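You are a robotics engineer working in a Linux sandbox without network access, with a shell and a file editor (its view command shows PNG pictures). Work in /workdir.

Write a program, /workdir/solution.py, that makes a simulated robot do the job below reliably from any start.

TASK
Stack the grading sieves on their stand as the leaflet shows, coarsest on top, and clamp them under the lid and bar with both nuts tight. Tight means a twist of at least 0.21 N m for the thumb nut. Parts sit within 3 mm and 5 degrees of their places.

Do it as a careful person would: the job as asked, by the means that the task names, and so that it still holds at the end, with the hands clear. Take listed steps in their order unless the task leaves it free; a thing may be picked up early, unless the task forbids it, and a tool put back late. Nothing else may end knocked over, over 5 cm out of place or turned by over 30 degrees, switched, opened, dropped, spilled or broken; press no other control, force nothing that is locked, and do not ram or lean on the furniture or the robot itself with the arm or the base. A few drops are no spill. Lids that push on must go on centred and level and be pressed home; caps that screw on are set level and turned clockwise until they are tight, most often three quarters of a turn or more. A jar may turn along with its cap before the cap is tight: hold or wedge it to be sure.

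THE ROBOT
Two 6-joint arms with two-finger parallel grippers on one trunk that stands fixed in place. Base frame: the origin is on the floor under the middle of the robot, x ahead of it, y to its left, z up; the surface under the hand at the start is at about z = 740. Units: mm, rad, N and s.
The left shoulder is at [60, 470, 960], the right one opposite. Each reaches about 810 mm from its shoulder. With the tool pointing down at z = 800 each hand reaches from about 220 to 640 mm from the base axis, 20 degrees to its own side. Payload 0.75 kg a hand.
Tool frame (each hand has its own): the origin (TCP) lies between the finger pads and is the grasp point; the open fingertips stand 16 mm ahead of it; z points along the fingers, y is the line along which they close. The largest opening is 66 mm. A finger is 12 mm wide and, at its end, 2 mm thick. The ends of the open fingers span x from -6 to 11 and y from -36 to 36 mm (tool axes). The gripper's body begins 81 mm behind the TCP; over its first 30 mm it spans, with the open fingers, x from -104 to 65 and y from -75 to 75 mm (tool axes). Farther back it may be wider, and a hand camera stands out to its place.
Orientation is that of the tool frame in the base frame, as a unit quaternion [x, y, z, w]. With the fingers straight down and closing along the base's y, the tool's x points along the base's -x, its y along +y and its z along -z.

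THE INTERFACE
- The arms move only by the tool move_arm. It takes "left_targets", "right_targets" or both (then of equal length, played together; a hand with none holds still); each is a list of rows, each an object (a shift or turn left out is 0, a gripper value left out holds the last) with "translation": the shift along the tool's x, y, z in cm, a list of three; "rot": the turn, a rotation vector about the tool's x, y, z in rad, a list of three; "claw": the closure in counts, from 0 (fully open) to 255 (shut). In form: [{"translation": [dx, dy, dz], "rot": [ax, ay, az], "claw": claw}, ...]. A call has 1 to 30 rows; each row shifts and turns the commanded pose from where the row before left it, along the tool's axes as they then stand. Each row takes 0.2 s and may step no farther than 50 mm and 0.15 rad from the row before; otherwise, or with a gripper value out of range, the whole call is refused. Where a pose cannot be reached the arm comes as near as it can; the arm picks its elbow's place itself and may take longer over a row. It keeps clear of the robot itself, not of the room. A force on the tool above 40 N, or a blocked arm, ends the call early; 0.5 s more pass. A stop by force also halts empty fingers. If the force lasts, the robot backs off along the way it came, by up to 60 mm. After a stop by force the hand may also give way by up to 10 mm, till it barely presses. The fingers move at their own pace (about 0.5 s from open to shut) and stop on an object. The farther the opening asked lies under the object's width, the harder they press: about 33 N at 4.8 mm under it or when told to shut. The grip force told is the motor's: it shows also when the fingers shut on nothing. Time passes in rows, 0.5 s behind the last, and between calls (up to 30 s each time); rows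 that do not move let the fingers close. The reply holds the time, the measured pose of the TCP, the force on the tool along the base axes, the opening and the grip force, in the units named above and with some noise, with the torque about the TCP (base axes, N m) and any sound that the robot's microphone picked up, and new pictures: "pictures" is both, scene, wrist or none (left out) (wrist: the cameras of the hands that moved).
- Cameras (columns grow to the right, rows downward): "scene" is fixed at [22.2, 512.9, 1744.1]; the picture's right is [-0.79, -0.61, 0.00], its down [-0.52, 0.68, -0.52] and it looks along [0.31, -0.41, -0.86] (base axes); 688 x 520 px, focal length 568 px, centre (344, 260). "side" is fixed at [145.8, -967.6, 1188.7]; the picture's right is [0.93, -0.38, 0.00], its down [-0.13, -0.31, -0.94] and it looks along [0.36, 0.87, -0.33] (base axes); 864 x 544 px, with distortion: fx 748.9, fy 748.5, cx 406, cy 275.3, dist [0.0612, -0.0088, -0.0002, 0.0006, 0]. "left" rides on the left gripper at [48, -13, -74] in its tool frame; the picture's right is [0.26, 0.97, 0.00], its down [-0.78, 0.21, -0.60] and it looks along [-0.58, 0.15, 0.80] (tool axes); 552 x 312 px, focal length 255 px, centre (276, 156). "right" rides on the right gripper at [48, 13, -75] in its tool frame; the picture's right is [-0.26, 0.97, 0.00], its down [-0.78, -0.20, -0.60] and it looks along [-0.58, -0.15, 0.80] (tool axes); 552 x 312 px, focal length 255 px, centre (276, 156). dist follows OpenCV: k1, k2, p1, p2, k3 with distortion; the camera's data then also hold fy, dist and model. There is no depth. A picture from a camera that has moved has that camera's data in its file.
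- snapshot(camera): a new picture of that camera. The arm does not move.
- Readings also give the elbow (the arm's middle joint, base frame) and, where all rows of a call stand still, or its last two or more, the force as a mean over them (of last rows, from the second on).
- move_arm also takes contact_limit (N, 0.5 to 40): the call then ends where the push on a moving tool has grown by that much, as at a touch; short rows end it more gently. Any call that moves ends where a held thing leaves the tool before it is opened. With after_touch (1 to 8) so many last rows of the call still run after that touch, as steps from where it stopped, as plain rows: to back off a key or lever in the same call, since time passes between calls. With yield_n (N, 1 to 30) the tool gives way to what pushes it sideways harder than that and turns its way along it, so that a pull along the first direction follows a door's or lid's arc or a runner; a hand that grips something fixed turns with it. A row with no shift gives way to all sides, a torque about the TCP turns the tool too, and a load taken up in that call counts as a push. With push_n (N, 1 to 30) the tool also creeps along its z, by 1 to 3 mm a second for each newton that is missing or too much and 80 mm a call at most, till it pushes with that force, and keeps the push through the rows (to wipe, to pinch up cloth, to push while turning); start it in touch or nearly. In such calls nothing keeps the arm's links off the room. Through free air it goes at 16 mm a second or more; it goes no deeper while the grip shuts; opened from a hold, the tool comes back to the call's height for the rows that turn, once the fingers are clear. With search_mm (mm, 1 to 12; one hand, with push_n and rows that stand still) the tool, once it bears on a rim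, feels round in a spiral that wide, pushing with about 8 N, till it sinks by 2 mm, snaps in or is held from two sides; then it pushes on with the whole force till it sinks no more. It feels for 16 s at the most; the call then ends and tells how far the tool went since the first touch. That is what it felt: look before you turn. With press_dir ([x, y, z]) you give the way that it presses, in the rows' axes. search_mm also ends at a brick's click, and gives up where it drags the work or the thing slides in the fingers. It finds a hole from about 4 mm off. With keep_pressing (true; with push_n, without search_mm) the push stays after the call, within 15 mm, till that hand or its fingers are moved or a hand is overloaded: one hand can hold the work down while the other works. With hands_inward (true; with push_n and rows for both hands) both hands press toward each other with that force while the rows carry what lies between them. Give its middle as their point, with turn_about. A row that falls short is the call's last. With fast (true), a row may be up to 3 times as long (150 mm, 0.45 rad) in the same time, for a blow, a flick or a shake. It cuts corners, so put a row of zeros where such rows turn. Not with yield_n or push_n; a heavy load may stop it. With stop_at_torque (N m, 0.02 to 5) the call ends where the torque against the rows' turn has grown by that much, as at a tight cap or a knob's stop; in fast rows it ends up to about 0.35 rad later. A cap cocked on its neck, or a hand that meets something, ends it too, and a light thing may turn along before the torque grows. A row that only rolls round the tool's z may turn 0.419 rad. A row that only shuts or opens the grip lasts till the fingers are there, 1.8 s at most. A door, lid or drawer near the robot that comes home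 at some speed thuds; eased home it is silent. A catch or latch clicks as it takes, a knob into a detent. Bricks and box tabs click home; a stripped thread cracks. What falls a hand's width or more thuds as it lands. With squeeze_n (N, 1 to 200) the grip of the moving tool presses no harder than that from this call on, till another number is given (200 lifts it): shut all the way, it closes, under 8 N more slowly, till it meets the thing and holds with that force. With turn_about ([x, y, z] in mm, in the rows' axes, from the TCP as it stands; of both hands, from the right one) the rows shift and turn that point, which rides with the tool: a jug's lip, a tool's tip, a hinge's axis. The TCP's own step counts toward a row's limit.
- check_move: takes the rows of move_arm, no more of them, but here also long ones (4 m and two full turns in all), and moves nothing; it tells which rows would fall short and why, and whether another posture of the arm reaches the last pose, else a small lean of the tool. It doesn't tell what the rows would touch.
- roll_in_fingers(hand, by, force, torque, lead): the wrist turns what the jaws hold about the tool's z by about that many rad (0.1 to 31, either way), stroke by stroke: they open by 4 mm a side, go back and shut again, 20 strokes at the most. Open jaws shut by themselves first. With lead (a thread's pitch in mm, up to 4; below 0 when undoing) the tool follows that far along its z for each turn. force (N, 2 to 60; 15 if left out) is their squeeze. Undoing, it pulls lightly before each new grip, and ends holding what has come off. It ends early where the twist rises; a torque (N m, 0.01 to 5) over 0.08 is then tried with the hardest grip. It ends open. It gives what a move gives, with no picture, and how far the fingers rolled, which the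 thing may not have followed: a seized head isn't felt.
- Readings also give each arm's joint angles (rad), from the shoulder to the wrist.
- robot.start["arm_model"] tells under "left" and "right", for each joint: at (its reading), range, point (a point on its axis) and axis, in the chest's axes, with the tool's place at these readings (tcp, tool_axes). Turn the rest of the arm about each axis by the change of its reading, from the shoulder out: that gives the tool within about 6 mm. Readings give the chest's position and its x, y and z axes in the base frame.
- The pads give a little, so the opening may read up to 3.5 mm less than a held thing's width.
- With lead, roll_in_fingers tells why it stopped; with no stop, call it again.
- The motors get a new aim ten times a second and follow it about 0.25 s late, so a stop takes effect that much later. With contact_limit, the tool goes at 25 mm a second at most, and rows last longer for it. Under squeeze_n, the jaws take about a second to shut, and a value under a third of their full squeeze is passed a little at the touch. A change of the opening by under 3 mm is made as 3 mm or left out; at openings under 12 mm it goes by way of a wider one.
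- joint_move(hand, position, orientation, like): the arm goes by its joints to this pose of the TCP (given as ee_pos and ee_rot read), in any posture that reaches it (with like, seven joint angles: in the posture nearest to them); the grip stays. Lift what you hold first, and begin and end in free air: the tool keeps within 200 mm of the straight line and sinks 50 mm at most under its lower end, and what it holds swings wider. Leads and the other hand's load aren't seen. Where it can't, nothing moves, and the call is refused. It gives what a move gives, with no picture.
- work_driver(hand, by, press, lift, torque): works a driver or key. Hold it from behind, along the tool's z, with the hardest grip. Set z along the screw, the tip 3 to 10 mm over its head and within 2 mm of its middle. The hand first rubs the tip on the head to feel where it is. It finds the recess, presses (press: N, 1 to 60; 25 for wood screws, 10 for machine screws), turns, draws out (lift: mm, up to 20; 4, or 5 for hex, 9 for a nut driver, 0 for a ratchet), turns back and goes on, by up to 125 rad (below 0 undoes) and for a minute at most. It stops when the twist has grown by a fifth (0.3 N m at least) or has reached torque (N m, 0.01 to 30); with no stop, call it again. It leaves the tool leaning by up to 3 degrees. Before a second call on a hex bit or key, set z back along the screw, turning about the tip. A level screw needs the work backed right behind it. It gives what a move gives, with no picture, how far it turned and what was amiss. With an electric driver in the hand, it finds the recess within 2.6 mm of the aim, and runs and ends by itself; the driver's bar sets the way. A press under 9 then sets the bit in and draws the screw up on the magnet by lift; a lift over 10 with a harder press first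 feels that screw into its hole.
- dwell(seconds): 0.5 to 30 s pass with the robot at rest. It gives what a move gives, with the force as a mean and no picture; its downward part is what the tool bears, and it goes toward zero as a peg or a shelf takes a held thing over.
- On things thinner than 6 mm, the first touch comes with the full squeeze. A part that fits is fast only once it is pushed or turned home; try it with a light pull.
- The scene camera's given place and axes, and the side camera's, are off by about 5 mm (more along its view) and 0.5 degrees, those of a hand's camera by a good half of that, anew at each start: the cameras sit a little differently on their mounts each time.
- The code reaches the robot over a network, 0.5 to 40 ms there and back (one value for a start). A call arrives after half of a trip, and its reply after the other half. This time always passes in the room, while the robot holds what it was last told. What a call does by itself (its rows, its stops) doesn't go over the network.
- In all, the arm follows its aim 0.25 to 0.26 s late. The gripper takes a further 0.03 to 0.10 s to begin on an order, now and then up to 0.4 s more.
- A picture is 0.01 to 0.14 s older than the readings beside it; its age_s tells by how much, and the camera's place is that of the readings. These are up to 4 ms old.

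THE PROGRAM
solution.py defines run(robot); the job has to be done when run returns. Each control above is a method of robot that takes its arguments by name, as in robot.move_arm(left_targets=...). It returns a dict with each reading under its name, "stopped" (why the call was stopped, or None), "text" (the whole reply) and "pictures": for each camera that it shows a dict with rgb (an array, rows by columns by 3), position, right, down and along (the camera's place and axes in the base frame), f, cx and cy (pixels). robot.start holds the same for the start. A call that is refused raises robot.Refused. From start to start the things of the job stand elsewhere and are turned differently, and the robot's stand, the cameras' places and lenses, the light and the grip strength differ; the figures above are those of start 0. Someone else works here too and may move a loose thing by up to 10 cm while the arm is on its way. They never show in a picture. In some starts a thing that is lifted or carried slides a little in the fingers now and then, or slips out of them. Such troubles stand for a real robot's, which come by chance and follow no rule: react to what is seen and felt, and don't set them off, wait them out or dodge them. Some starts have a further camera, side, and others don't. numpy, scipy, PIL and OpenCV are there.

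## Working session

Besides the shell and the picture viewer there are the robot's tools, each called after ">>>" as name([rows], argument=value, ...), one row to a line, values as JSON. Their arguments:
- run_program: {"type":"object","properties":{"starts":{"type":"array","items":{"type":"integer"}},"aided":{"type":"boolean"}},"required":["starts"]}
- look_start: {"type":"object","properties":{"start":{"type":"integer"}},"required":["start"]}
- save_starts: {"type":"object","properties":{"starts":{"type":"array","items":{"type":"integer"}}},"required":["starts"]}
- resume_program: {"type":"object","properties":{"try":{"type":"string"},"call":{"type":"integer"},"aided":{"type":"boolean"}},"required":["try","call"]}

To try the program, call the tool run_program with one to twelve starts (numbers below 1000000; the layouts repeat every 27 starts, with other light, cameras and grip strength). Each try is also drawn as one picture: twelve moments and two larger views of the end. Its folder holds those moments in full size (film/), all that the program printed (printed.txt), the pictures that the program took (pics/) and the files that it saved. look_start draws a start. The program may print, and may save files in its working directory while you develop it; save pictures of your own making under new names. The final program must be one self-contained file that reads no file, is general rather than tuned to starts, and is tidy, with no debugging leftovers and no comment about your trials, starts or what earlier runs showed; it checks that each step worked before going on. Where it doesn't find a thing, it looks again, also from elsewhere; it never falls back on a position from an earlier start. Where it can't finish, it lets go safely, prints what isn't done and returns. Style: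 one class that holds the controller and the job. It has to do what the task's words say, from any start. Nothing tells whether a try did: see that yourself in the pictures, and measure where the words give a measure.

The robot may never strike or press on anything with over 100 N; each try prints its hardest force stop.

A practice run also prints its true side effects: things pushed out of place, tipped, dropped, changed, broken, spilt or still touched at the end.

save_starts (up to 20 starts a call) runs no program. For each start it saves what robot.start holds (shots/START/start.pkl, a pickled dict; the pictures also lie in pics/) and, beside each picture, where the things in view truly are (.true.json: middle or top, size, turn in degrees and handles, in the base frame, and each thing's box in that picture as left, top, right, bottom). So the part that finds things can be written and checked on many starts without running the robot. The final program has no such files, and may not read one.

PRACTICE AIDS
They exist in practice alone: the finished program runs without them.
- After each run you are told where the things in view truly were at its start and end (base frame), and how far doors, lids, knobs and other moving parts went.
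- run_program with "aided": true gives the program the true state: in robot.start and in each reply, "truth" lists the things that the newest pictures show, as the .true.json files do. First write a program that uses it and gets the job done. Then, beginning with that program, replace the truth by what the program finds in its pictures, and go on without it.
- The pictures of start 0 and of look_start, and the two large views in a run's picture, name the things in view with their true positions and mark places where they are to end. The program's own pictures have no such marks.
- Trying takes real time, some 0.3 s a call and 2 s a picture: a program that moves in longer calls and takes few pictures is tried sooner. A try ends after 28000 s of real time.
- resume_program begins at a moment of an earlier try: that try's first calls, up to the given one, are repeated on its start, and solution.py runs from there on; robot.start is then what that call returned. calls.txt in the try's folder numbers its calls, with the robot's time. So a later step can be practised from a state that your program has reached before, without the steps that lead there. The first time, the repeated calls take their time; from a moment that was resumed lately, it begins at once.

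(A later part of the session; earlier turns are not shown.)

```bash
cd /workdir; cat src/e_plan.py src/f_handle.py
```

```text
    # ----- the room -----

    def map_room(self, views):
        """Work out the table top, the boards on it, and the height of what stands there besides the parts."""
        (table, board), seen = self.plan_view(views, (TABLE + BOARD) / 2, [['table'], ['board']])
        cells = np.dstack([GRID_X, GRID_Y])
        bare = table + board > 0.5
        tops = rectangles(ndimage.binary_closing(ndimage.binary_opening(bare, iterations=2), iterations=6), 1e5)
        if not tops:
            raise RuntimeError('the table is not in view')
        boards = rectangles(ndimage.binary_opening(board > 0.5, iterations=3), 15000)
        inside = -prism_gap(cells, tops[:1])[..., 0]
        on_board = -prism_gap(cells, boards).min(-1, initial=999)
        known = prism_gap(cells, [footprint(part) for part in self.things()]).min(-1) < 25
        strange = ndimage.binary_opening((seen > 0) & ~bare & ~known & (inside > 10), iterations=6)
        # The leaflet rises from its front edge; so may anything else that hides the table.
        depth = np.zeros(GRID_X.shape)
        for row in range(1, len(depth)):
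            depth[row] = (depth[row - 1] + CELL) * strange[row]
        front = GRID_X[inside > 0].min()
        self.room = SimpleNamespace(
            inside=inside, on_board=on_board, taken=strange | (seen == 0),
            bare=np.minimum(np.minimum(inside, -on_board), ndimage.distance_transform_edt(~strange) * CELL),
            height=ndimage.maximum_filter(np.where(strange, TABLE + np.minimum(1.7 * depth + 10, 270), 0), 11),
            walls=np.where(GRID_X > front + 150, inside, inside[int((front + 150 - GRID_X[0, 0]) / CELL)]))
        bar = self.layers[-1]
        if bar.place is not None:
            self.room.taken |= prism_gap(cells, footprint(bar))[..., 0] < 10

    def surface(self, place, radius=0.0):
        if self.room is None:
            return (TABLE + BOARD) / 2
        return BOARD if at_cells(self.room.on_board, place) > -radius else TABLE

    def things(self):
        """All that rests at a known place."""
        return [part for part in [self.stand] + self.parts
                if part.place is not None and not (self.held and self.held.part is part)]

    def posts(self, stand=None):
        stand = stand or self.stand
        return [stand.place + side * POST * stand.axes[:, 0] for side in (1, -1)]

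    def on_stand(self, place):
        return self.stand.place is not None and prism_gap(place, footprint(self.stand))[0] < 0

    def obstacles(self, but=()):
        prisms = [footprint(part) for part in self.things() if not any(part is other for other in but)]
        if self.stand.place is not None:
            prisms += [prism(post, TABLE + top, radius) for post in self.posts() for top, radius in ((COLLAR, 7), (STUD, 4))]
        return prisms

    def clearance(self, arm, joints, prisms, width, carried=None):
        """The least gap between the arm, with what it carries, and the room, for each row of joint angles."""
        balls = hand_balls(arm, width)
        if carried:
            load = part_balls(carried.part)
            balls = np.vstack([balls, np.column_stack([carried.place + load[:, :3] @ carried.axes.T, load[:, 3]])])
        tcp, tool, pivots, _ = links(arm, np.atleast_2d(joints))
        points = tcp[:, None] + balls[:, :3] @ tool.transpose(0, 2, 1)
        forearm = pivots[3][:, None] + np.linspace(0.2, 1, 5)[:, None] * (pivots[2] - pivots[3])[:, None]
        points, radii = np.hstack([points, forearm]), np.r_[balls[:, 3], [35] * 5]
        beside, above = prism_gap(points, prisms), points[..., 2:] - np.reshape(prisms, (-1, 7))[:, 2]
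        gaps = np.hypot(np.maximum(beside, 0), np.maximum(above, 0)) + np.minimum(np.maximum(beside, above), 0)
        ground = points[..., 2] - BOARD
        ground[:, :4] += 25
        gaps = np.minimum(gaps.min(-1, initial=999), ground)
        if self.room:
            gaps = np.minimum(gaps, np.minimum(points[..., 2] - at_cells(self.room.height, points),
                                               at_cells(self.room.walls, points) - 10))
        return (gaps - radii).min(1)

    # ----- planning -----

    def travel(self, arm, goal):
        """Go to these joint angles by the shortest of a few ways that keeps well clear of everything."""
        start, prisms = self.joints(arm), self.obstacles() + [prism((0, 0), BOARD + RIM, 2000)]
        carried = self.held if self.held and self.held.arm is arm else None

        def lifted(joints, height, back):
            place, axes = forward(arm, joints)
            inward = unit((arm.shoulder - place) * [1, 1, 0])
            place = place + max(height - place[2], 0) * UP
            options = (inverse(arm, place + (back + more) * inward, axes) for more in range(0, 161, 20))
            return next((option for option in options if option is not None), joints)

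        ways = [[goal]]
        for height in (850, 910, 1030, 1070):
            for back in (0, 90, 180):
                ways.append([lifted(start, height, 0), lifted(start, height, back),
                             lifted(goal, height, back), lifted(goal, height, 0), goal])
                ways.append([lifted(start, height, back), lifted(goal, height, back), goal])
        rated = []
        for way in ways:
            joints = np.vstack([np.linspace(a, b, int(abs(b - a).max() / 0.05) + 2) for a, b in zip([start] + way, way)])
            gaps = self.clearance(arm, joints, prisms, self.opening(arm), carried)
            run = np.r_[0, np.linalg.norm(np.diff(forward(arm, joints)[0], axis=0), axis=1).cumsum()]
            wanted = np.minimum(np.minimum(gaps[0] + 0.2 * run, gaps[-1] + 0.2 * (run[-1] - run)), 32)
            rated.append((run[-1] + 60 * (wanted - gaps).max(), gaps.min() - min(gaps[0], gaps[-1], 0), way))
        _, gap, way = min(rated, key=lambda rating: rating[0])
        if gap < -3:
            raise RuntimeError(f'the {arm.name} arm has no clear way')
        if not self.move(arm, way, 28.0 if carried else 42.0):
            raise RuntimeError(f'the {arm.name} arm met something on its way')

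    def strain(self, arm, place, axes, prisms, width):
        """How awkward a tool pose is for the arm; infinite where it cannot be taken safely."""
        joints = inverse(arm, place, axes)
        if joints is None:
            return np.inf
        gap = self.clearance(arm, joints, prisms, width)[0]
        stretch, straight = max(0.0, 0.85 - joints[2]), max(0.0, 0.45 - abs(joints[4]))
        twist = max(0.0, abs(joints[5]) - 2.0) + max(0.0, abs(joints[3]) - 0.8)
        return np.inf if gap < 3 else 10 * stretch ** 2 + 6 * straight + 2 * twist + max(0.0, 20 - gap) / 8

    @staticmethod
    def pad(arm, part):
        """The point of a part that lies between the pads: a sieve is held by its wall, all else round its middle."""
        return np.array({'lid': (0, 0, KNOB_TOP - 5.5), 'bar': (0, 0, 9), 'nut': (0, 0, 11.5)}.get(
            part.kind, (0, arm.sign * 47.6, RIM - 7)))

    def grip_pose(self, arm, part, place, axes, lean):
        """The tool's pose when it holds a part that has this pose."""
        tool = axes @ pointing(0, lean)
        return place + axes @ self.pad(arm, part) - 8 * tool[:, 2], tool

    @staticmethod
    def spins(part, axes):
        """The part's axes turned in all the ways in which it looks the same."""
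        return axes @ turn(2, np.arange(0, 360, 180 if part.kind == 'bar' else 15) * DEG)

    def best_grip(self, arm, part, place, axes, lean, rise):
        """The least strain of holding a part at this pose and a little above it, with the part's axes for it."""
        prisms = self.obstacles(but=[part] + [other for other in self.parts if other.seated])
        rated = []
        for spun in axes @ turn(2, [0, np.pi]) if part.kind == 'lid' and self.on_stand(place) else self.spins(part, axes):
            tcp, tool = self.grip_pose(arm, part, place, spun, lean)
            strain = self.strain(arm, tcp, tool, prisms, OPENING[part.kind])
            if np.isfinite(strain):
                strain += self.strain(arm, tcp + rise * UP, tool, prisms, OPENING[part.kind])
            rated.append((strain, spun))
        return min(rated, key=lambda rating: rating[0])

    def plan(self, part, place, axes, arms=None, leans=LEANS):
        """The easiest way for one arm to take a part and set it at this pose without a new grip, or None."""
        plans = []
        for arm in arms or self.arms:
            for lean in np.array(leans) * DEG:
                setting, spun = self.best_grip(arm, part, place, axes, lean, 35)
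                if np.isfinite(setting):
                    taking, _ = self.best_grip(arm, part, part.place, part.axes, lean, 45)
                    plans.append(SimpleNamespace(arm=arm, lean=lean, axes=spun, strain=taking + 1.5 * setting + 3 * abs(lean)))
        return min((plan for plan in plans if np.isfinite(plan.strain)), key=lambda plan: plan.strain, default=None)

    # ----- looking again -----

    def look_at(self, arm, point, yaw=0.0):
        """A view from over a point of the table, or from as near to that as the arm gets."""
        bearing, prisms = heading(point - arm.shoulder), self.obstacles()
        for reach in range(int(np.clip(apart(point, arm.shoulder) - 110, 230, 500)), 200, -30):
            for height in (930, 1030):
                joints = inverse(arm, arm.shoulder * [1, 1, 0] + reach * level(bearing) + height * UP, pointing(bearing + yaw))
                if joints is not None and self.clearance(arm, joints, prisms, 66)[0] > 25:
                    self.travel(arm, joints)
                    return self.look(arm)
        return self.look(arm)

    def nearest_arm(self, point):
        return min(self.arms, key=lambda arm: apart(point, arm.shoulder))

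    def find(self, part):
        """Search for a part that is not where it was last seen: near there first, then everywhere."""
        views, near, part.place, part.lost = [], part.place, None, False
        if near is not None:
            arm = self.nearest_arm(near)
            self.take_turn(arm)
            self.set_fingers(arm, 66)
            for yaw in (0, 0.7, -0.7):
                views.append(self.look_at(arm, near, yaw))
                if self.locate(part, views, near):
                    return
        for arm in self.arms:
            views += self.sweep(arm)
            if self.locate(part, views):
                return
        self.park(self.arms[1])
        if not self.locate(part, [self.overlook()]):
            raise RuntimeError(f'the {part.name} is nowhere to be seen')

    # ----- taking and setting down -----

    def go(self, arm, place, axes):
        joints = inverse(arm, place, axes)
        if joints is None:
            raise RuntimeError(f'the {arm.name} arm cannot reach that far')
        self.travel(arm, joints)

    def way_out(self, arm, place):
        """The level way out from between the posts for a hand at this place."""
        across = self.stand.axes[:, 1]
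        return across * np.sign(across @ (place - self.stand.place + 10 * unit(arm.shoulder - place)))

    def enter(self, arm, place, axes):
        """Go to a pose, the last of the way sideways if it lies between the posts."""
        if self.on_stand(place) and place[2] < TABLE + STUD + 10:
            self.go(arm, place + 70 * self.way_out(arm, place), axes)
            if not self.slide(arm, place, axes):
                raise RuntimeError(f'the {arm.name} hand met something at the stand')
        else:
            self.go(arm, place, axes)

    def leave(self, arm):
        tcp, tool = self.pose(arm)
        if self.on_stand(tcp) and tcp[2] < TABLE + STUD + 10:
            self.slide(arm, tcp + 70 * self.way_out(arm, tcp), tool, 20.0)

    def take(self, part, plan):
        """Come down on a part with two looks on the way, grip it and lift it clear."""
        arm = plan.arm
        self.take_turn(arm)
        self.set_fingers(arm, OPENING[part.kind])
        part.axes = self.best_grip(arm, part, part.place, part.axes, plan.lean, 45)[1]
        for back, approach in ((80, self.enter), (36, self.slide)):
            tcp, tool = self.grip_pose(arm, part, part.place, part.axes, plan.lean)
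            approach(arm, tcp - back * tool[:, 2], tool)
            fit = self.sight_lying(self.look(arm), part, part)
            if fit is None:
                self.find(part)
                raise RuntimeError(f'the {part.name} was not at its place')
            part.place, part.axes = fit.place, fit.axes
        self.grasp(part, plan, 45)

    def grasp(self, part, plan, rise):
        arm = plan.arm
        tcp, tool = self.grip_pose(arm, part, part.place, part.axes, plan.lean)
        if part.kind == 'bar' and part.place[2] < self.surface(part.place) + BAR_LIFT / 2:
            tcp = tcp + 4 * UP
        self.settle(arm, tcp - 26 * tool[:, 2], tool, 2.0, 5.0)
        if not self.slide(arm, tcp, tool):
            raise RuntimeError(f'the fingers met something at the {part.name}')
        self.settle(arm, tcp, tool, 1.5, 1.5)
        tcp, tool = self.pose(arm)
        if self.set_fingers(arm, 0) < GRIPPED[part.kind]:
            raise RuntimeError(f'the fingers missed the {part.name}')
        place, axes = tool.T @ (part.place - tcp), tool.T @ part.axes
        place[1] = -axes[1] @ self.pad(arm, part)
        self.held = SimpleNamespace(part=part, arm=arm, lean=plan.lean, place=place, axes=axes, seen=False)
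        self.slide(arm, tcp + rise * UP, tool)
        self.check_hold()

    def held_pose(self):
        tcp, tool = self.pose(self.held.arm)
        return SimpleNamespace(place=tcp + tool @ self.held.place, axes=tool @ self.held.axes)

    def check_hold(self):
        """See how the part sits in the fingers: as before, unless it has clearly slid."""
        held, view = self.held, self.look(self.held.arm)
        if self.opening(held.arm) < GRIPPED[held.part.kind]:
            self.lose()
        modes = np.kron(np.eye(2), view.tool)
        same = held.seen and self.sight(view, held.part, self.held_pose(), modes * (0.4, 0.3, 0.4, 0.006, 0.006, 0.004), 0.12)
        slid = self.sight(view, held.part, self.held_pose(), modes * (4, 1.2, 2.5, 0.03, 0.07, 0.03), 0.12)
        fit = same if same and not (slid and slid.share > 1.15 * same.share) else slid
        held.seen = bool(fit)
        if fit:
            held.place, held.axes = view.tool.T @ (fit.place - view.tcp), view.tool.T @ fit.axes

    def lose(self):
        part, part.place, self.held = self.held.part, self.held_pose().place, None
        part.lost = True
        raise RuntimeError(f'the {part.name} slipped out of the fingers')

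    def tool_for(self, place, axes):
        """The tool's pose that gives the held part this pose."""
        tool = axes @ self.held.axes.T
        return place - tool @ self.held.place, tool

    def align(self, place, axes, across=1.0, height=2.0):
        """Bring the held part's foot to this pose."""
        yaw = 0.005 if self.held.part.kind == 'bar' else 0.03
        return self.settle(self.held.arm, *self.tool_for(place, axes), across, height, self.held.place, yaw)

    def let_go(self):
        """Open the fingers and draw them back; gives a view of the part where it was left."""
        arm, part, pose = self.held.arm, self.held.part, self.held_pose()
        part.place, part.axes, self.held = pose.place, pose.axes, None
        self.set_fingers(arm, OPENING[part.kind])
        tcp, tool = self.pose(arm)
        self.slide(arm, tcp + 35 * unit(UP - tool[:, 2]), tool)
        return self.look(arm)

    def set_down(self, place, axes):
        """Lay the held part on a free spot."""
        arm, part = self.held.arm, self.held.part
        self.go(arm, *self.tool_for(place + 50 * UP, axes))
        self.check_hold()
        self.slide(arm, *self.tool_for(place + 6 * UP, axes))
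        self.align(place + 5 * UP, axes, 4.0)
        self.slide(arm, *self.tool_for(place - 2 * UP, axes), 5.0)
        fit = self.sight_lying(self.let_go(), part, part)
        if fit:
            part.place, part.axes = fit.place, fit.axes

    def free_spots(self, part, keep_out=()):
        """Flat places where a part can lie with room for the fingers."""
        radius = {'nut': NUT_RADIUS + 10, 'bar': BAR[0] - 10}.get(part.kind, RADIUS)
        room = (abs(self.room.on_board) > radius + 6) & (self.room.inside > radius + 15)
        room &= ndimage.distance_transform_edt(~self.room.taken) * CELL > radius + 10
        spots = np.dstack([GRID_X, GRID_Y, np.where(self.room.on_board > 0, BOARD, TABLE)])[::5, ::5][room[::5, ::5]]
        return spots[prism_gap(spots, self.obstacles(but=[part]) + list(keep_out)).min(-1) > radius + 20]

    def shift(self, part, toward, keep_out=()):
        """Move a part to a free spot that is handy for this arm."""
        spots = self.free_spots(part, keep_out)
        handy = abs(apart(spots.T, toward.shoulder) - 440).clip(60)
        plans = []
        for arm in self.arms:
            cost = handy + 2 * (apart(spots.T, arm.shoulder) - 540).clip(0) + 0.3 * apart(spots.T, part.place)
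            for index in np.argsort(cost)[:24:4] if apart(part.place, arm.shoulder) < 760 else ():
                plan = self.plan(part, spots[index], turn(2, heading(spots[index] - arm.shoulder)), [arm])
                if plan:
                    plans.append((plan.strain + cost[index] / 40, spots[index], plan))
                    break
        if not plans:
            raise RuntimeError(f'there is no way to move the {part.name}')
        _, spot, plan = min(plans, key=lambda option: option[0])
        self.take(part, plan)
        self.set_down(spot, plan.axes)

    def set_aside(self):
        """Lay the held part on the nearest free spot that its present grip allows."""
        held, here = self.held, self.held_pose().place
        spots = self.free_spots(held.part)
        cost = apart(spots.T, here) + 3 * (apart(spots.T, held.arm.shoulder) - 500).clip(0)
        for spot in spots[np.argsort(cost)[:90:3]]:
            strain, axes = self.best_grip(held.arm, held.part, spot, turn(2, heading(spot - held.arm.shoulder)), held.lean, 50)
            if strain < 8:
                return self.set_down(spot, axes)
        raise RuntimeError(f'there is no room to lay the {held.part.name} down')
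```

```bash
cd /workdir; cat src/g_stand.py src/h_job.py; cat solution.py
```

```text
    # ----- drawing the stand within reach -----

    def overreach(self, place, yaw):
        """How far the worse post lies beyond where an upright hand can turn its nut."""
        posts = [place + side * POST * turn(2, yaw)[..., 0] for side in (1, -1)]
        return np.max([np.min([apart(post.T, arm.shoulder).T for arm in self.arms], 0) for post in posts], 0) - NUT_REACH

    def room_for_stand(self, place, yaw):
        """The least gap between the stand's base at this pose and the boards, the table's edge and the leaflet."""
        edge = place[..., None, :] + rectangle(BASE)[::3, 0] @ np.swapaxes(turn(2, yaw), -1, -2)
        return at_cells(self.room.bare, edge).min(-1)

    def pinch_pose(self, arm, post, skew, back=0.0):
        """The tool's pose for pinching a post low enough not to tip the stand."""
        bearing = heading(post - arm.shoulder) + skew
        return post * [1, 1, 0] + (TABLE + 76) * UP + (4 - back) * level(bearing), pointing(bearing, 63 * DEG)

    def pulls_after(self, last, least):
        """Every straight pull on either post that can follow another and keeps the base on the bare table."""
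        for side in (1, -1):
            out = side * level(last.yaws[-1])
            ways = turn(2, np.arange(-105, 106, 15) * DEG) @ out
            paths = last.places[-1] + POST * out + np.arange(0, 241, 12)[:, None, None] * ways
            places, yaws = towed(last.places[-1] - PIVOT * out, paths, side)
            free = np.logical_and.accumulate(self.room_for_stand(places, yaws) > least)
            beyond = (self.overreach(places, yaws) + 18).clip(0)
            reaches = np.array([apart(places.T, arm.shoulder).T for arm in self.arms])
            flaws = (2 * (reaches - 590)).clip(0, 60).sum(0) + 3 * (reaches.min(0) - 590).clip(0)
            for step, way in np.argwhere(free):
                if step > 1:
                    effort = last.effort + 100 + 12 * step
                    yield SimpleNamespace(
                        side=side, path=paths[:step + 1, way], places=places[:step + 1, way], yaws=yaws[:step + 1, way],
                        before=last, effort=effort, done=beyond[step, way] == 0,
                        cost=effort + flaws[step, way] + 3 * beyond[step, way] + 100 * (beyond[step, way] > 0))

    def choose_pinch(self, pull):
        """Settle which arm makes a pull and from which side it comes; False if none can."""
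        rated = []
        for arm in self.arms:
            for skew in np.array([0, 25, -25]) * DEG:
                strain = abs(skew)
                for step, back in ((0, 55), (0, 0), (len(pull.path) // 2, 0), (-1, 0), (-1, 55)):
                    other = prism(2 * pull.places[step] - pull.path[step], TABLE + STUD, 20)
                    if np.isfinite(strain):
                        strain += self.strain(arm, *self.pinch_pose(arm, pull.path[step], skew, back), [other], 52)
                rated.append((strain, arm, skew))
        strain, pull.arm, pull.skew = min(rated, key=lambda rating: rating[0])
        return strain < 12

    def plan_pulls(self):
        """The fewest and shortest pulls that bring both posts within reach."""
        place, yaw = self.stand.place * [1, 1, 0], heading(self.stand.axes[:, 0])
        least = min(self.room_for_stand(place, yaw) - 4, 8)
        beam, best = [SimpleNamespace(places=[place], yaws=[yaw], effort=0, before=None)], None
        for _ in range(4):
            pulls = sorted((pull for last in beam for pull in self.pulls_after(last, least)), key=lambda pull: pull.cost)
            beam, tried = [], set()
            for pull in pulls:
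                if len(beam) == 25 or best and pull.cost > best.cost:
                    break
                cell = (*pull.places[-1] // 20, pull.yaws[-1] // 0.25, pull.side, pull.done)
                if cell not in tried and self.choose_pinch(pull):
                    if pull.done:
                        best = pull
                    else:
                        beam.append(pull)
                tried.add(cell)
        if best is None:
            raise RuntimeError('there is no room to draw the stand nearer')
        pulls = [best]
        while pulls[0].before.before:
            pulls.insert(0, pulls[0].before)
        return pulls

    def see_stand(self, arm):
        """Measure the stand's pose with this hand's camera."""
        self.take_turn(arm)
        self.set_fingers(arm, 66)
        view = self.look_at(arm, self.stand.place)
        fit = self.sight(view, self.stand, self.stand, (10, 10, 2, 0.005, 0.005, 0.12))
        if fit:
            self.stand.place, self.stand.axes = fit.place, fit.axes
        else:
            self.find(self.stand)

    def pull(self, pull):
        """Pinch a post and lead it along its path."""
        arm, post = pull.arm, self.posts()[pull.side < 0]
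        self.set_fingers(arm, 52)
        self.go(arm, *self.pinch_pose(arm, post, pull.skew, 55))
        self.settle(arm, *self.pinch_pose(arm, post, pull.skew, 45), 4.0, 4.0)
        self.slide(arm, *self.pinch_pose(arm, post, pull.skew))
        self.settle(arm, *self.pinch_pose(arm, post, pull.skew), 3.0, 3.0)
        if self.set_fingers(arm, 0) > 3:
            self.move(arm, [inverse(arm, *self.pinch_pose(arm, post, pull.skew)) for post in pull.path[2:]], 10.0)
            self.drive(arm, [self.reading(arm) - SAG * self.load(arm, arm.aim)])
            tcp, tool = self.pose(arm)
            post = (tcp - 4 * level(heading(tool[:, 2]))) * [1, 1, 0]
            places, yaws = towed(pull.places[-1] - pull.side * PIVOT * level(pull.yaws[-1]), [post], pull.side)
            self.stand.place, self.stand.axes = places[0] + TABLE * UP, turn(2, yaws[0])
        self.set_fingers(arm, 52)
        self.slide(arm, *self.pinch_pose(arm, self.pose(arm)[0], pull.skew, 55))

    def draw_stand(self):
        """Clear the way, and draw the stand to where both nuts can be turned."""
        for _ in range(14):
            if self.overreach(self.stand.place, heading(self.stand.axes[:, 0])) < 0:
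                return
            pulls = self.plan_pulls()
            swept = [prism(place, 0, 14, BASE, yaw) for pull in pulls for place, yaw in zip(pull.places, pull.yaws)]
            in_way = [part for part in self.parts if not part.seated and part.place is not None
                      and prism_gap(part.place + hull(part) @ part.axes.T, swept).min() < 0]
            if in_way:
                part = min(in_way, key=lambda part: part.place[0])
                self.shift(part, self.nearest_arm(pulls[-1].places[-1] + 0.3 * (part.place - pulls[-1].places[-1])), swept)
                continue
            before = self.stand.place
            self.see_stand(pulls[0].arm)
            if apart(before, self.stand.place) < 10:
                self.pull(pulls[0])
                self.see_stand(pulls[0].arm)
        raise RuntimeError('the stand does not come within reach')

    # ----- stacking -----

    def support(self, part):
        """What a part is to rest on."""
        if part.kind == 'nut':
            return self.layers[-1]
        index = [layer is part for layer in self.layers].index(True)
        return self.layers[index - 1] if index else self.stand

    def seat(self, part):
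        """Where a part's foot belongs; for a nut, where the thread takes it."""
        if part.kind == 'bar':
            return self.stand.place + COLLAR * UP
        support = self.support(part)
        return support.place + STEP[part.kind] * UP + part.side * POST * support.axes[:, 0]

    def misfit(self, part, pose, seat):
        """How high the worse side of a part stands over its seat, and the level way to its low side."""
        slope = pose.axes[:, 2] * [1, 1, 0] * {'bar': POST, 'nut': NUT_RADIUS}.get(part.kind, BORE)
        return pose.place[2] - seat[2] + np.linalg.norm(slope), slope / max(np.linalg.norm(slope), 1.5)

    def shift_stack(self, by):
        for thing in [self.stand] + [part for part in self.parts if part.seated]:
            thing.place = thing.place + by

    def hand_over(self, arm):
        """Put the stack where this arm's calibration has it."""
        if arm.offset is not None:
            self.shift_stack(arm.offset - self.observer.offset)
            self.observer = arm

    def see_top(self, view, support, spread):
        """Measure the top of the stack, and move all of the stack with it; gives that move."""
        fit = self.sight(view, support, support, spread, least=0.15)
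        if fit is None:
            raise RuntimeError(f'the {support.name} is not at its place')
        moved, support.axes = fit.place - support.place, turn(2, heading(fit.axes[:, 0]))
        self.shift_stack(moved)
        return moved

    def see_support(self, part, plan):
        """Measure what a part is to rest on with the empty hand, from where that hand will bring the part."""
        arm, support, stand = plan.arm, self.support(part), self.stand
        self.take_turn(arm)
        self.set_fingers(arm, 66)
        self.hand_over(arm)
        tcp, tool = self.grip_pose(arm, part, self.seat(part) + (DEPTH[part.kind] + 30) * UP, plan.axes, plan.lean)
        spread, axis = (5, 5, 0.3 if part.kind == 'nut' else 3, 0.005, 0.005, 0.02), stand.place
        if part.kind in ('lid', 'bar'):
            self.go(arm, (tcp - 90 * plan.axes[:, 0]) * [1, 1, 0] + (TABLE + STUD + 48) * UP, tool)
            view = self.look(arm)
            self.see_top(view, support, spread)
            studs = self.sight(view, self.new_part('studs', 'studs'), stand, (3, 3, 1, 0.002, 0.002, 0.04), least=0.2)
            if studs:
                stand.place, stand.axes = np.r_[studs.place[:2], stand.place[2]], turn(2, heading(studs.axes[:, 0]))
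                plan.axes = stand.axes @ turn(2, np.pi * (stand.axes[:, 0] @ plan.axes[:, 0] < 0))
        self.enter(arm, tcp, tool)
        view = self.look(arm)
        self.leave(arm)
        moved = self.see_top(view, support, spread)
        if arm.offset is None:
            arm.offset, self.observer = moved + (self.observer.offset if self.observer else 0), arm
        elif part.kind in ('pan', 'sieve') and support is not stand:
            lean = (support.place - axis) * [1, 1, 0]
            stand.place = np.r_[axis[:2], stand.place[2]] + unit(lean) * max(np.linalg.norm(lean) - 3, 0)

    def bring(self, part, axes):
        """Carry the held part to just over its seat."""
        arm, mouth = self.held.arm, self.seat(part) + DEPTH[part.kind] * UP
        tcp, tool = self.tool_for(mouth + 25 * UP, axes)
        aside = 85 * self.way_out(arm, tcp)
        self.go(arm, tcp + aside, tool)
        self.check_hold()
        if not self.held.seen:
            raise RuntimeError(f'it is unclear how the {part.name} sits in the fingers')
        self.slide(arm, *self.tool_for(mouth + 20 * UP, axes))
        self.slide(arm, *self.tool_for(mouth + 6 * UP, axes), 8.0)

    def nest(self, part, axes, offset):
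        """Lower the held part into its support, trying a little aside where it catches, and true it over the stand."""
        arm, seat = self.held.arm, self.seat(part)
        mouth = seat + DEPTH[part.kind] * UP
        for attempt in range(8):
            self.check_hold()
            self.align(mouth + offset + 4 * UP, axes, 0.9)
            self.slide(arm, *self.tool_for(seat + offset - 2 * UP, axes), 4.0)
            self.check_hold()
            pose = self.held_pose()
            over, low_side = self.misfit(part, pose, seat)
            if over < CAUGHT[part.kind]:
                if part.kind != 'pan' and apart(pose.place, self.stand.place) > 1.2:
                    self.sway(arm, (self.stand.place - pose.place) * [1, 1, 0])
                return
            hinted = np.linalg.norm(low_side) > 0.9 and attempt < 3
            offset = offset + 2 * low_side if hinted else 2 * (1 + attempt // 5) * level(2.4 * attempt)
            self.slide(arm, *self.tool_for(mouth + offset + 6 * UP, axes), 8.0)
        raise RuntimeError(f'the {part.name} does not go into its seat')

    def slip_on(self, part, axes):
        """Slip the held bar or nut over the studs, feeling round for them on their tips."""
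        arm, seat = self.held.arm, self.seat(part)
        mouth = seat + DEPTH[part.kind] * UP
        for attempt in range(5):
            aim = mouth + 2.5 * (attempt > 1) * level(2.1 * attempt)
            self.check_hold()
            self.align(aim + 4 * UP, axes, 0.9)
            self.slide(arm, *self.tool_for(aim - 4 * UP, axes), 4.0)
            for radius in (0, 1.6, 3.2):
                self.spiral(arm, radius, radius + 1.6, 2.0)
                place = self.held_pose().place
                if place[2] < mouth[2] - 4.5:
                    self.slide(arm, *self.tool_for(np.r_[place[:2], seat[2] - 3], axes), 4.0)
                    self.check_hold()
                    if self.misfit(part, self.held_pose(), seat)[0] < DEPTH[part.kind] / 2:
                        return
                    break
            self.slide(arm, *self.tool_for(np.r_[place[:2], mouth[2] + 6], axes), 6.0)
        raise RuntimeError(f'the {part.name} does not go over the stud')

    def plan_mount(self, part):
        """A way to take a part and seat it, after moving it nearer if need be."""
        for _ in range(3):
            plan = self.plan(part, self.seat(part), self.stand.axes)
            if plan and plan.strain < 9:
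                return plan
            self.shift(part, self.nearest_arm(self.seat(part)))
        raise RuntimeError(f'no arm can bring the {part.name} to its place')

    def mount(self, part):
        """Take a part, set it on the stack and see that it sits."""
        plan, offset = self.plan_mount(part), np.zeros(3)
        self.see_support(part, plan)
        self.take(part, plan)
        self.bring(part, plan.axes)
        for _ in range(3):
            if part.kind in ('bar', 'nut'):
                self.slip_on(part, plan.axes)
            else:
                self.nest(part, plan.axes, offset)
            fit = self.sight_lying(self.let_go(), part, part)
            if fit is None:
                raise RuntimeError(f'the {part.name} is not at its place')
            part.place, part.axes = fit.place, fit.axes
            over, low_side = self.misfit(part, fit, self.seat(part))
            if over < CAUGHT[part.kind] and apart(fit.place, self.seat(part)) < 5:
                part.place, part.axes, part.seated = np.r_[fit.place[:2], self.seat(part)[2]], turn(2, heading(fit.axes[:, 0])), True
                return self.leave(plan.arm)
            offset = offset + 1.5 * low_side
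            self.grasp(part, plan, DEPTH[part.kind] + 4)
        raise RuntimeError(f'the {part.name} does not stay in its seat')

    # ----- clamping -----

    def choose_stud(self, nut):
        """Give a nut the stud that is still free, or the one that suits the pair."""
        other = self.nuts[nut is self.nuts[0]]
        if other.seated:
            nut.side = -other.side
        else:
            bar = self.layers[-1]
            nut.side = 1 if (nut.place - (bar.place if other.place is None else other.place)) @ bar.axes[:, 0] > 0 else -1

    def over_nut(self, arm, nut, rise):
        """Joint angles for an upright hand round a nut, with the wrist wound back."""
        place = nut.place * [1, 1, 0] + (self.layers[-1].place[2] + BAR[2] + 21.5 + rise) * UP
        joints = inverse(arm, place, pointing(heading(place - arm.shoulder)))
        if joints is None:
            raise RuntimeError(f'the {nut.name} is out of reach')
        return np.r_[joints[:5], -arm.sign * STROKE / 2]

    def see_nut(self, arm, nut):
        fit = self.sight(self.look(arm), nut, nut, (3, 3, 3, 0.01, 0.01, 0.1), least=0.2)
        if fit is None:
            raise RuntimeError(f'the {nut.name} is not on its stud')
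        self.shift_stack((fit.place - nut.place) * [1, 1, 0])
        nut.place = fit.place

    def stroke(self, arm, nut, angle, pace):
        """Grip a nut, turn it, let go and wind back; True if it resisted."""
        self.settle(arm, *forward(arm, self.over_nut(arm, nut, 0)), 1.0, 1.5)
        if self.set_fingers(arm, 0) < GRIPPED['nut']:
            raise RuntimeError(f'the fingers missed the {nut.name}')
        start = arm.aim[5]
        resisted = not self.roll(arm, angle, pace, stop_at_torque=TWIST)
        self.set_fingers(arm, OPENING['nut'])
        self.roll(arm, arm.sign * (start - arm.aim[5]), 0.4)
        self.see_nut(arm, nut)
        return resisted

    def tighten(self, nut):
        """Run a nut down its stud till it resists twice over, with its foot on the bar."""
        arm = self.nearest_arm(nut.place)
        self.take_turn(arm)
        self.set_fingers(arm, OPENING['nut'])
        self.hand_over(arm)
        self.travel(arm, self.over_nut(arm, nut, 27))
        self.see_nut(arm, nut)
        self.move(arm, [self.over_nut(arm, nut, rise) for rise in (24, 0)], 8.0)
        for _ in range(12):
            if self.stroke(arm, nut, STROKE, 0.2) and self.stroke(arm, nut, 0.8, 0.05):
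                nut.tight = nut.place[2] < self.layers[-1].place[2] + BAR[2] + 4
                break
        self.move(arm, [self.over_nut(arm, nut, 27)], 15.0)
        if not nut.tight:
            raise RuntimeError(f'the {nut.name} does not run down tight')

    # ----- the job -----

    def carry_on(self):
        """Do whatever is still to do, in order."""
        if self.room is None:
            self.survey()
        for part in [self.stand] + self.parts:
            if part.lost or part.place is None:
                self.find(part)
        if not self.layers[0].seated:
            self.draw_stand()
        for part in self.parts:
            if not part.seated:
                if part.kind == 'nut':
                    self.choose_stud(part)
                self.mount(part)
            if part.kind == 'nut' and not part.tight:
                self.tighten(part)

    def recover(self):
        """Get the hand empty and clear after a step has failed."""
        arm = self.active
        if not self.held:
            self.set_fingers(arm, min(self.opening(arm) + 25, 66))
        tcp, tool = self.pose(arm)
        if self.clearance(arm, self.joints(arm), self.obstacles(), self.opening(arm), self.held)[0] < 20:
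            self.slide(arm, tcp + 25 * (UP if self.held else unit(UP - tool[:, 2])), tool)
        self.leave(arm)
        if self.held:
            self.set_aside()

    def work(self):
        """Do the job, taking it up again after each setback that has not come too often."""
        setbacks = []
        while len(setbacks) < 20 and max(map(setbacks.count, setbacks), default=0) < 4:
            try:
                if setbacks:
                    self.recover()
                self.carry_on()
                break
            except (RuntimeError, self.robot.Refused) as trouble:
                print('Setback:', trouble)
                setbacks.append(str(trouble))
        self.finish()

    def finish(self):
        """Leave the hands empty and clear, and tell what is not done."""
        undone = [f'the {part.name} is not in place' for part in self.parts if not part.seated]
        undone += [f'the {nut.name} is not tight' for nut in self.nuts if not nut.tight]
        for step in [self.recover] * bool(undone) + [lambda arm=arm: self.park(arm) for arm in self.arms]:
            try:
                step()
            except (RuntimeError, self.robot.Refused) as trouble:
                print('Setback:', trouble)
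        print('Not done: ' + '; '.join(undone) if undone else 'The sieves are stacked and clamped.')


def run(robot):
    SieveStacker(robot).work()
import sys; sys.path.insert(0,'/workdir')
import rec, numpy as np, time, pickle
def do(j,m):
    R=j.robot; UP=m.UP
    j.arms[1].offset=np.zeros(3); j.arms[0].offset=np.array([1.,-2,1.]); j.observer=j.arms[1]; j.stand.place=np.array([408.3,4.3,736.5])
    def true(k,near): 
        T=[t for t in R.truth if t['name'].endswith(k)]
        if not T: return None
        t=min(T,key=lambda t:np.linalg.norm(t['centre']-near)); return t['centre'],t['tilt'],t['yaw']
    def series(part,axes,offs):
        arm=j.held.arm; seat=j.seat(part); mouth=seat+m.DEPTH[part.kind]*UP
        for off in offs:
            aim=mouth+off; j.align(aim+4*UP,axes,.9); j.slide(arm,*j.tool_for(aim-4*UP,axes),4.); j.check_hold(); a=true(part.kind,seat); zs=[j.held_pose().place[2]-mouth[2]]
            for r in (0,1.6,3.2):
                j.spiral(arm,r,r+1.6,2.); p=j.held_pose().place; zs.append(p[2]-mouth[2])
                if zs[-1]<-4.5: break
            j.check_hold(); print(part.kind,off,'from',a,'to',true(part.kind,seat),'stand',true('stand',seat),np.array(zs),flush=True)
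            j.slide(arm,*j.tool_for(np.r_[p[:2],mouth[2]+6],axes),6.)
        j.slip_on(part,axes)
        fit=j.sight_lying(j.let_go(),part,part); print('released',true(part.kind,j.seat(part)),fit and fit.place-j.seat(part))
        part.place,part.axes,part.seated=j.seat(part),m.turn(2,m.heading((fit or part).axes[:,0])),True
        pickle.dump({k:v for k,v in vars(j).items() if k not in('robot','now')},open('state_%d.pkl'%R.n,'wb'))
    bar=j.layers[-1]; axes=max(j.spins(bar,j.stand.axes),key=lambda a:a[:,0]@j.held_pose().axes[:,0])
    series(bar,axes,[(2,0,0),(-2,-2,0),(0,3,0),(3,-2,0),(-3,1,0)])
    for nut,offs in zip(j.nuts,([(2,0,0),(-2,2,0),(0,-3,0),(3,2,0)],[])):
        j.choose_stud(nut); plan=j.plan_mount(nut); j.see_support(nut,plan); j.take(nut,plan); j.bring(nut,plan.axes)
        series(nut,plan.axes,offs); j.tighten(nut)
def run(robot): rec.run(robot,do,('018',466))
```

```bash
cd /workdir; cat tr.sh; ls runs/020_start0; cat runs/020_start0/printed.txt | head -30; head -70 runs/020_start0/trace.txt | cut -c1-200
```

```text
#!/bin/bash
# tr.sh run [from [to [exclude-regex]]]
f=$(ls -d /workdir/runs/$1* | tail -1)/trace.txt
awk -v a=${2:-0} -v b=${3:-99999} '$1>=a && $1<=b {$2=""; print}' $f | grep -v -E "${4:-checkpoint|set_fingers|travel}" | sed 's/\[ /[/g; s/ \]/]/g' | cut -c1-150
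__pycache__
calls.txt
film
film.png
job.py
log.pkl
pics
printed.txt
sights.pkl
solution.py
trace.txt
bar (2, 0, 0) from ([410.0, -1.0, 970.0], 0, -97.0) to ([411.0, 0.0, 969.0], 1, -98.0) stand ([410.0, 0.0, 854.0], 0, -98.0) [-4.7 -1.9 -5. ]
bar (-2, -2, 0) from ([407.0, -1.0, 974.0], 0, -98.0) to ([408.0, -2.0, 973.0], 2, -96.0) stand ([412.0, -2.0, 854.0], 0, -100.0) [-0.6  0.2  1.  -1.5]
bar (0, 3, 0) from ([410.0, 4.0, 974.0], 0, -98.0) to ([410.0, 3.0, 974.0], 1, -99.0) stand ([412.0, -2.0, 854.0], 0, -100.0) [-0.  -0.3  0.6  0.1]
bar (3, -2, 0) from ([413.0, 0.0, 974.0], 1, -98.0) to ([414.0, -2.0, 969.0], 4, -98.0) stand ([412.0, -2.0, 854.0], 0, -100.0) [-0.6 -4.9]
bar (-3, 1, 0) from ([408.0, 3.0, 974.0], 0, -98.0) to ([410.0, 6.0, 974.0], 1, -98.0) stand ([412.0, -2.0, 854.0], 0, -100.0) [-0.4 -0.  -0.3 -0.7]
Traceback (most recent call last):
  File "/workdir/rec.py", line 75, in run
    try: do(job,m) if do else job.work()
         ~~^^^^^^^
  File "solution.py", line 24, in do
    series(bar,axes,[(2,0,0),(-2,-2,0),(0,3,0),(3,-2,0),(-3,1,0)])
    ~~~~~~^^^^^^^^^^^^^^^^^^^^^^^^^^^^^^^^^^^^^^^^^^^^^^^^^^^^^^^^
  File "solution.py", line 19, in series
    j.slip_on(part,axes)
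    ~~~~~~~~~^^^^^^^^^^^
  File "/workdir/rec.py", line 46, in g
    try: r=f(self,*a,**k)
           ~^^^^^^^^^^^^^
  File "/workdir/runs/020_start0/job.py", line 1483, in slip_on
    raise RuntimeError(f'the {part.name} does not go over the stud')
RuntimeError: the bar does not go over the stud

real 647 s cpu 3 s
 470  780.5  settle True 4 miss [0.  0.5 0.2] [0.8 0.6 0.1] F [ 0.8  1.  -6.2]
 472  783.0   sight bar [408.    3.  960.8] d[-0.   0.2  0.1] t0.2 y82.6 m0.73 s0.28 err[-2.   4.  -4.2] T0/-97.0
 472  783.0   sight bar [407.9   2.3 960.8] d[-0.1 -0.5  0.1] t0.5 y82.8 m0.70 s0.26 err[-2.1  3.3 -4.2] T0/-97.0
 472  783.0  held [ 3.1 -0.2 15.7] [ 0.4 19.1  0.7] w 25.2
 473  788.4  spiral 0 [ 0.4  1.2 26.1] F [6.1 7.3 2.2]
 474  793.8  spiral 1.6 [-0.1 -0.6 23. ] F [-3.3 -2.2 -2.7]
 475  794.5   sight bar [408.4   4.1 961.2] d[-0.  0.  0.] t0.6 y82.4 m0.66 s0.25 err[-2.6  4.  -2.8] T1/-98.0
 475  794.5   sight bar [408.3   3.3 961.2] d[-0.1 -0.7  0. ] t0.9 y82.6 m0.70 s0.26 err[-2.7  3.3 -2.8] T1/-98.0
 475  794.5  held [ 3.  -0.1 15.7] [ 0.4 19.1  0.7] w 25.2
 478  797.6  settle True 2 miss [-0.1 -0.7  1.8] [ 0.5 -0.5  0.1] F [3.9 4.6 2.8]
 480  799.8   sight bar [404.9   2.4 964.9] d[ 0.  -0.  -0.1] t0.1 y82.3 m0.71 s0.27 err[-2.1  3.4 -4.1] T0/-98.0
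 480  799.8   sight bar [404.8   1.4 964.9] d[-0.1 -1.  -0. ] t0.4 y82.4 m0.71 s0.27 err[-2.2  2.4 -4.1] T0/-98.0
 480  799.8  held [ 3.1 -0.2 15.8] [ 0.3 19.1  0.6] w 25.2
 481  805.2  spiral 0 [-4.6 -2.5 28.2] F [-1.5 -0.8 -0.1]
 482  810.6  spiral 1.6 [-0.7 -3.5 29. ] F [4.  4.6 2.6]
 483  815.9  spiral 3.2 [-2.3 -3.  26.5] F [-1.6 -2.6  0.9]
 484  816.6   sight bar NONE
 484  816.6   sight bar [406.1   0.6 964.2] d[-0.1 -1.   0. ] t2.4 y84.4 m0.70 s0.26 err[-2.   2.4 -3.8] T2/-96.0
 484  816.6  held [ 4.  -0.2 15.4] [ 0.1 17.7 -1.1] w 25.2
 488  820.0  settle True 3 miss [0.4 0.1 0.5] [ 0.  -0.2 -0. ] F [-10.8 -13.   -6.3]
 490  822.2   sight bar [407.4   6.4 965.5] d[-0.   0.1  0. ] t1.0 y82.2 m0.76 s0.29 err[-2.7  2.4 -3.5] T0/-98.0
 490  822.2   sight bar [407.3   6.3 965.6] d[-0.1 -0.1  0.2] t0.8 y82.1 m0.78 s0.30 err[-2.7  2.2 -3.4] T0/-98.0
 490  822.2  held [ 3.9 -0.1 15.4] [ 0.2 17.3 -0.8] w 25.2
 491  827.7  spiral 0 [-1.5  1.5 27.7] F [-3.7 -5.7 -3.3]
 492  833.1  spiral 1.6 [-1.3  1.6 28.6] F [-4.8 -6.2 -1.6]
 493  838.5  spiral 3.2 [-0.2  0.8 28.1] F [-8.  -9.9 -3.3]
 494  839.2   sight bar [408.4   4.6 965. ] d[ 0.  -0.2 -0. ] t1.5 y82.0 m0.68 s0.26 err[-1.7  1.6 -4.1] T1/-99.0
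 494  839.2   sight bar [408.2   4.1 965.3] d[-0.2 -0.8  0.3] t1.2 y81.8 m0.73 s0.28 err[-1.9  1.  -3.7] T1/-99.0
 494  839.2  held [ 4.1 -0.2 15.4] [ 0.5 17.5 -0.4] w 25.2
 497  841.8  settle True 2 miss [-0.2 -0.3  0.3] [ 0.1 -0.1 -0.2] F [-0.8 -0.5  0.9]
 499  844.1   sight bar [411.2   2.3 964.9] d[-0.   0.2  0.3] t0.5 y82.2 m0.73 s0.28 err[-1.8  2.2 -4.1] T1/-98.0
 499  844.1   sight bar [411.2   1.6 964.9] d[-0.1 -0.5  0.3] t0.8 y82.3 m0.76 s0.29 err[-1.8  1.5 -4.1] T1/-98.0
 499  844.1  held [ 3.9 -0.1 15.1] [ 0.6 17.1 -0.2] w 25.2
 500  849.5  spiral 0 [ 3.1 -4.  23.1] F [6.2 8.2 1.3]
 501  850.2   sight bar NONE
 501  850.2   sight bar [411.2  -0.8 960.8] d[-0.2 -1.1  0.2] t3.1 y82.2 m0.80 s0.30 err[-2.8  1.5 -3.3] T4/-98.0
 501  850.2  held [ 4.9 -0.  14.6] [ 0.5 20.8 -0.2] w 25.2
 508  855.9  settle False 6 miss [0.5 0.8 1.1] [-0.3 -0.7  0.2] F [1.9 2.3 1.3]
 510  858.2   sight bar [406.5   4.9 965.1] d[ 0.  -0.   0.1] t0.7 y81.9 m0.69 s0.25 err[-1.6  1.9 -3.9] T0/-98.0
 510  858.2   sight bar [406.4   4.9 965.2] d[-0.  -0.   0.2] t0.5 y81.8 m0.68 s0.25 err[-1.6  1.9 -3.8] T0/-98.0
 510  858.2  held [ 4.8 -0.1 14.6] [ 0.5 20.8 -0.1] w 25.2
 511  863.7  spiral 0 [-1.2  1.4 28. ] F [ -9.2 -12.    5.9]
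 512  869.0  spiral 1.6 [-2.5  1.1 27.7] F [-6.2 -7.8  8.1]
 513  874.4  spiral 3.2 [-0.6  3.6 27.3] F [-0.7  0.  12.7]
 514  875.1   sight bar [408.2   8.  964.9] d[ 0.2 -0.2 -0. ] t1.6 y82.4 m0.55 s0.21 err[-1.9  1.9 -4.1] T1/-98.0
 514  875.1   sight bar [407.9   8.  965.6] d[-0.1 -0.3  0.7] t1.1 y82.2 m0.68 s0.25 err[-2.2  1.9 -3.4] T1/-98.0
 514  875.1  held [ 4.8 -0.  13.8] [ 0.5 21.9 -0. ] w 25.2
 515  876.5  slip_on bar
 516  877.2    sight bar [405.8   8.5 967.3] d[0. 0. 0.] t0.4 y82.5 m0.70 s0.26 err[-2.2  1.5 -3.7] T1/-98.0
 516  877.2    sight bar [405.8   8.2 967.4] d[-0.1 -0.3  0.1] t0.4 y82.5 m0.70 s0.26 err[-2.2  1.2 -3.6] T1/-98.0
 516  877.2   held [ 4.8 -0.  13.8] [ 0.5 21.8  0. ] w 25.2
 519  879.8   settle True 3 miss [-0.2 -0.1  2. ] [ 1.4  0.4 -0. ] F [11.5 15.1  1.1]
 521  886.4   spiral 0 [-0.6 -0.9 27.9] F [3.8 3.5 2.5]
 522  891.8   spiral 1.6 [ 0.8 -3.  27.3] F [-1.8 -1.5  2.9]
 523  897.1   spiral 3.2 [ 2.5 -1.8 28.4] F [-0.5 -1.   2.8]
 525  898.7    sight bar [409.7   2.9 967.3] d[0.1 0.  0.2] t0.2 y82.6 m0.65 s0.25 err[-2.3  1.9 -3.7] T1/-98.0
 525  898.7    sight bar [409.6   3.  967.4] d[0.  0.1 0.3] t0.2 y82.6 m0.65 s0.25 err[-2.3  2.  -3.6] T1/-98.0
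 525  898.7   held [ 4.7 -0.1 13.6] [ 0.5 21.8 -0. ] w 25.2
 529  901.8   settle True 4 miss [0.6 0.6 1.6] [ 0.1 -0.7 -0.2] F [-1.2 -0.7  0.5]
 531  908.6   spiral 0 [-0.3 -0.8 28.4] F [3.  3.4 0.4]
 532  914.0   spiral 1.6 [ 0.1 -0.7 28.1] F [-1.4 -0.7  0.6]
 533  919.3   spiral 3.2 [ 1.6  1.  28.4] F [6.6 7.5 6.3]
 535  920.9    sight bar [409.2   4.6 967.3] d[ 0.  -0.2  0.1] t0.8 y82.4 m0.70 s0.26 err[-2.8  1.7 -3.7] T2/-98.0
 535  920.9    sight bar [409.1   4.7 967.6] d[-0.1 -0.2  0.3] t1.1 y82.3 m0.68 s0.25 err[-2.9  1.8 -3.4] T2/-98.0
 535  920.9   held [ 4.9 -0.1 13.5] [ 0.4 22.4 -0.1] w 25.2
 537  922.5   settle True 2 miss [0.3 0.6 1.1] [ 1.5 -0.4 -0. ] F [ 8.4  9.4 -1.4]
 539  928.9   spiral 0 [-1.3 -3.  27.2] F [2.9 2.3 0.5]
 540  934.2   spiral 1.6 [-0.1 -2.8 28.1] F [2.8 2.5 1.7]
 541  939.6   spiral 3.2 [ 0.8 -2.6 28.3] F [-1.7 -2.2  2.2]
 543  941.2    sight bar [409.3   2.8 967.9] d[-0.   0.2  0.3] t0.4 y82.4 m0.70 s0.26 err[-1.7  1.8 -4.1] T1/-98.0
```

```bash
cd /workdir; ls runs; cat runs/019_start0/printed.txt | cut -c1-330 | head -40
```

```text
003_start0
004_start9
005_start9
006_start16
007_start9
008_start9
009_start9
010_start9
011_start9
012_start0
013_start0
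014_start27
014_start28
014_start29
014_start30
014_start31
014_start32
014_start33
014_start34
014_start35
014_start36
014_start37
014_start39
015_start0
016_start0
017_start0
018_start0
019_start0
020_start0
bar [0. 0. 0.] from ([410.0, 3.0, 975.0], 1, -98.0) to ([411.0, 1.0, 950.0], 1, -98.0) stand ([410.0, 1.0, 854.0], 0, -98.0) dt 6 real 26 [2.1, 3.5, 3.7] over 5.5 stopped in row 2 (right hand): it sank and bears again, or is held from two sides; the commanded pose is now the measured one
   lifted to 22.7 [ 1.8 -0.5 45.2]
bar [ 3. -2.  0.] from ([413.0, 2.0, 974.0], 0, -98.0) to ([416.0, -5.0, 974.0], 0, -98.0) stand ([410.0, 1.0, 854.0], 0, -98.0) dt 17 real 52 [5.2, 4.6, 7.0] over 29.7 : [[1.0, 0.0, 0.0001], [0.0, 1.0, 0.0], [-0.0001, 0.0, 1.0]]
   lifted to 15.7 [-6.9  3.  14.1]
bar [-3. -3.  0.] from ([407.0, 2.0, 976.0], 2, -98.0) to ([409.0, 1.0, 952.0], 4, -98.0) stand ([410.0, 1.0, 854.0], 0, -98.0) dt 8 real 33 [2.7, 3.1, 3.9] over 8.4 stopped in row 2 (right hand): it sank and bears again, or is held from two sides; the commanded pose is now the measured one
   lifted to 23.3 [ 1.8 -0.5 42.8]
bar [ 0. -6.  0.] from ([410.0, -1.0, 974.0], 0, -98.0) to ([409.0, 0.0, 951.0], 1, -98.0) stand ([410.0, 1.0, 854.0], 0, -98.0) dt 19 real 119 [10.0, 13.3, 10.5] over 6.2 : [[1.0, 0.0, 0.0], [0.0, 1.0, -0.0001], [0.0, 0.0001, 1.0]]
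   lifted to 14.7 [-0.1 -3.9 36.5]
bar [ 0.  -2.5  0. ] from ([411.0, 2.0, 978.0], 0, -98.0) to ([410.0, 2.0, 951.0], 1, -98.0) stand ([410.0, 1.0, 854.0], 0, -98.0) dt 16 real 61 [5.6, 7.1, 4.5] over 7.0 stopped in row 2 (right hand): it sank and bears again, or is held from two sides; the commanded pose is now the measured one
released ([410.0, 1.0, 946.0], 0, -98.0) [-0.5 -1.7  2.8]
nut [0. 0. 0.] from ([421.0, 73.0, 981.0], 2, -163.0) to ([420.0, 72.0, 966.0], 0, -161.0) stand ([410.0, 1.0, 854.0], 0, -98.0) dt 6 real 23 [11.9, -12.5, 8.8] over 0.8 stopped in row 2 (left hand): it sank and bears again, or is held from two sides; the commanded pose is now the measured one
   lifted to 24.4 [ 1.6  0.7 34.7]
nut [3. 0. 0.] from ([424.0, 72.0, 982.0], 2, -161.0) to ([433.0, 69.0, 973.0], 23, -156.0) stand ([410.0, 1.0, 854.0], 0, -98.0) dt 8 real 36 [9.2, -9.7, 5.7] over 6.4 stopped in row 2 (left hand): it sank and bears again, or is held from two sides; the commanded pose is now the measured one
^^
  File "solution.py", line 38, in do
    series(nut,plan.axes,offs); j.tighten(nut)
    ~~~~~~^^^^^^^^^^^^^^^^^^^^
  File "solution.py", line 28, in series
    back(part,axes)
    ~~~~^^^^^^^^^^^
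  File "solution.py", line 21, in back
    arm=j.held.arm; sync(arm); p=j.held_pose().place; j.slide(arm,*j.tool_for(p*[1,1,0]+(j.seat(part)[2]+m.DEPTH[part.kind]+14)*UP,axes),6.0)
                                                      ~~~~~~~^^^^^^^^^^^^^^^^^^^^^^^^^^^^^^^^^^^^^^^^^^^^^^^^^^^^^^^^^^^^^^^^^^^^^^^^^^^^^^^^
  File "/workdir/runs/019_start0/job.py", line 478, in slide
    raise RuntimeError(f'the {arm.name} arm cannot reach that far')
RuntimeError: the left arm cannot reach that far

real 545 s cpu 5 s
```

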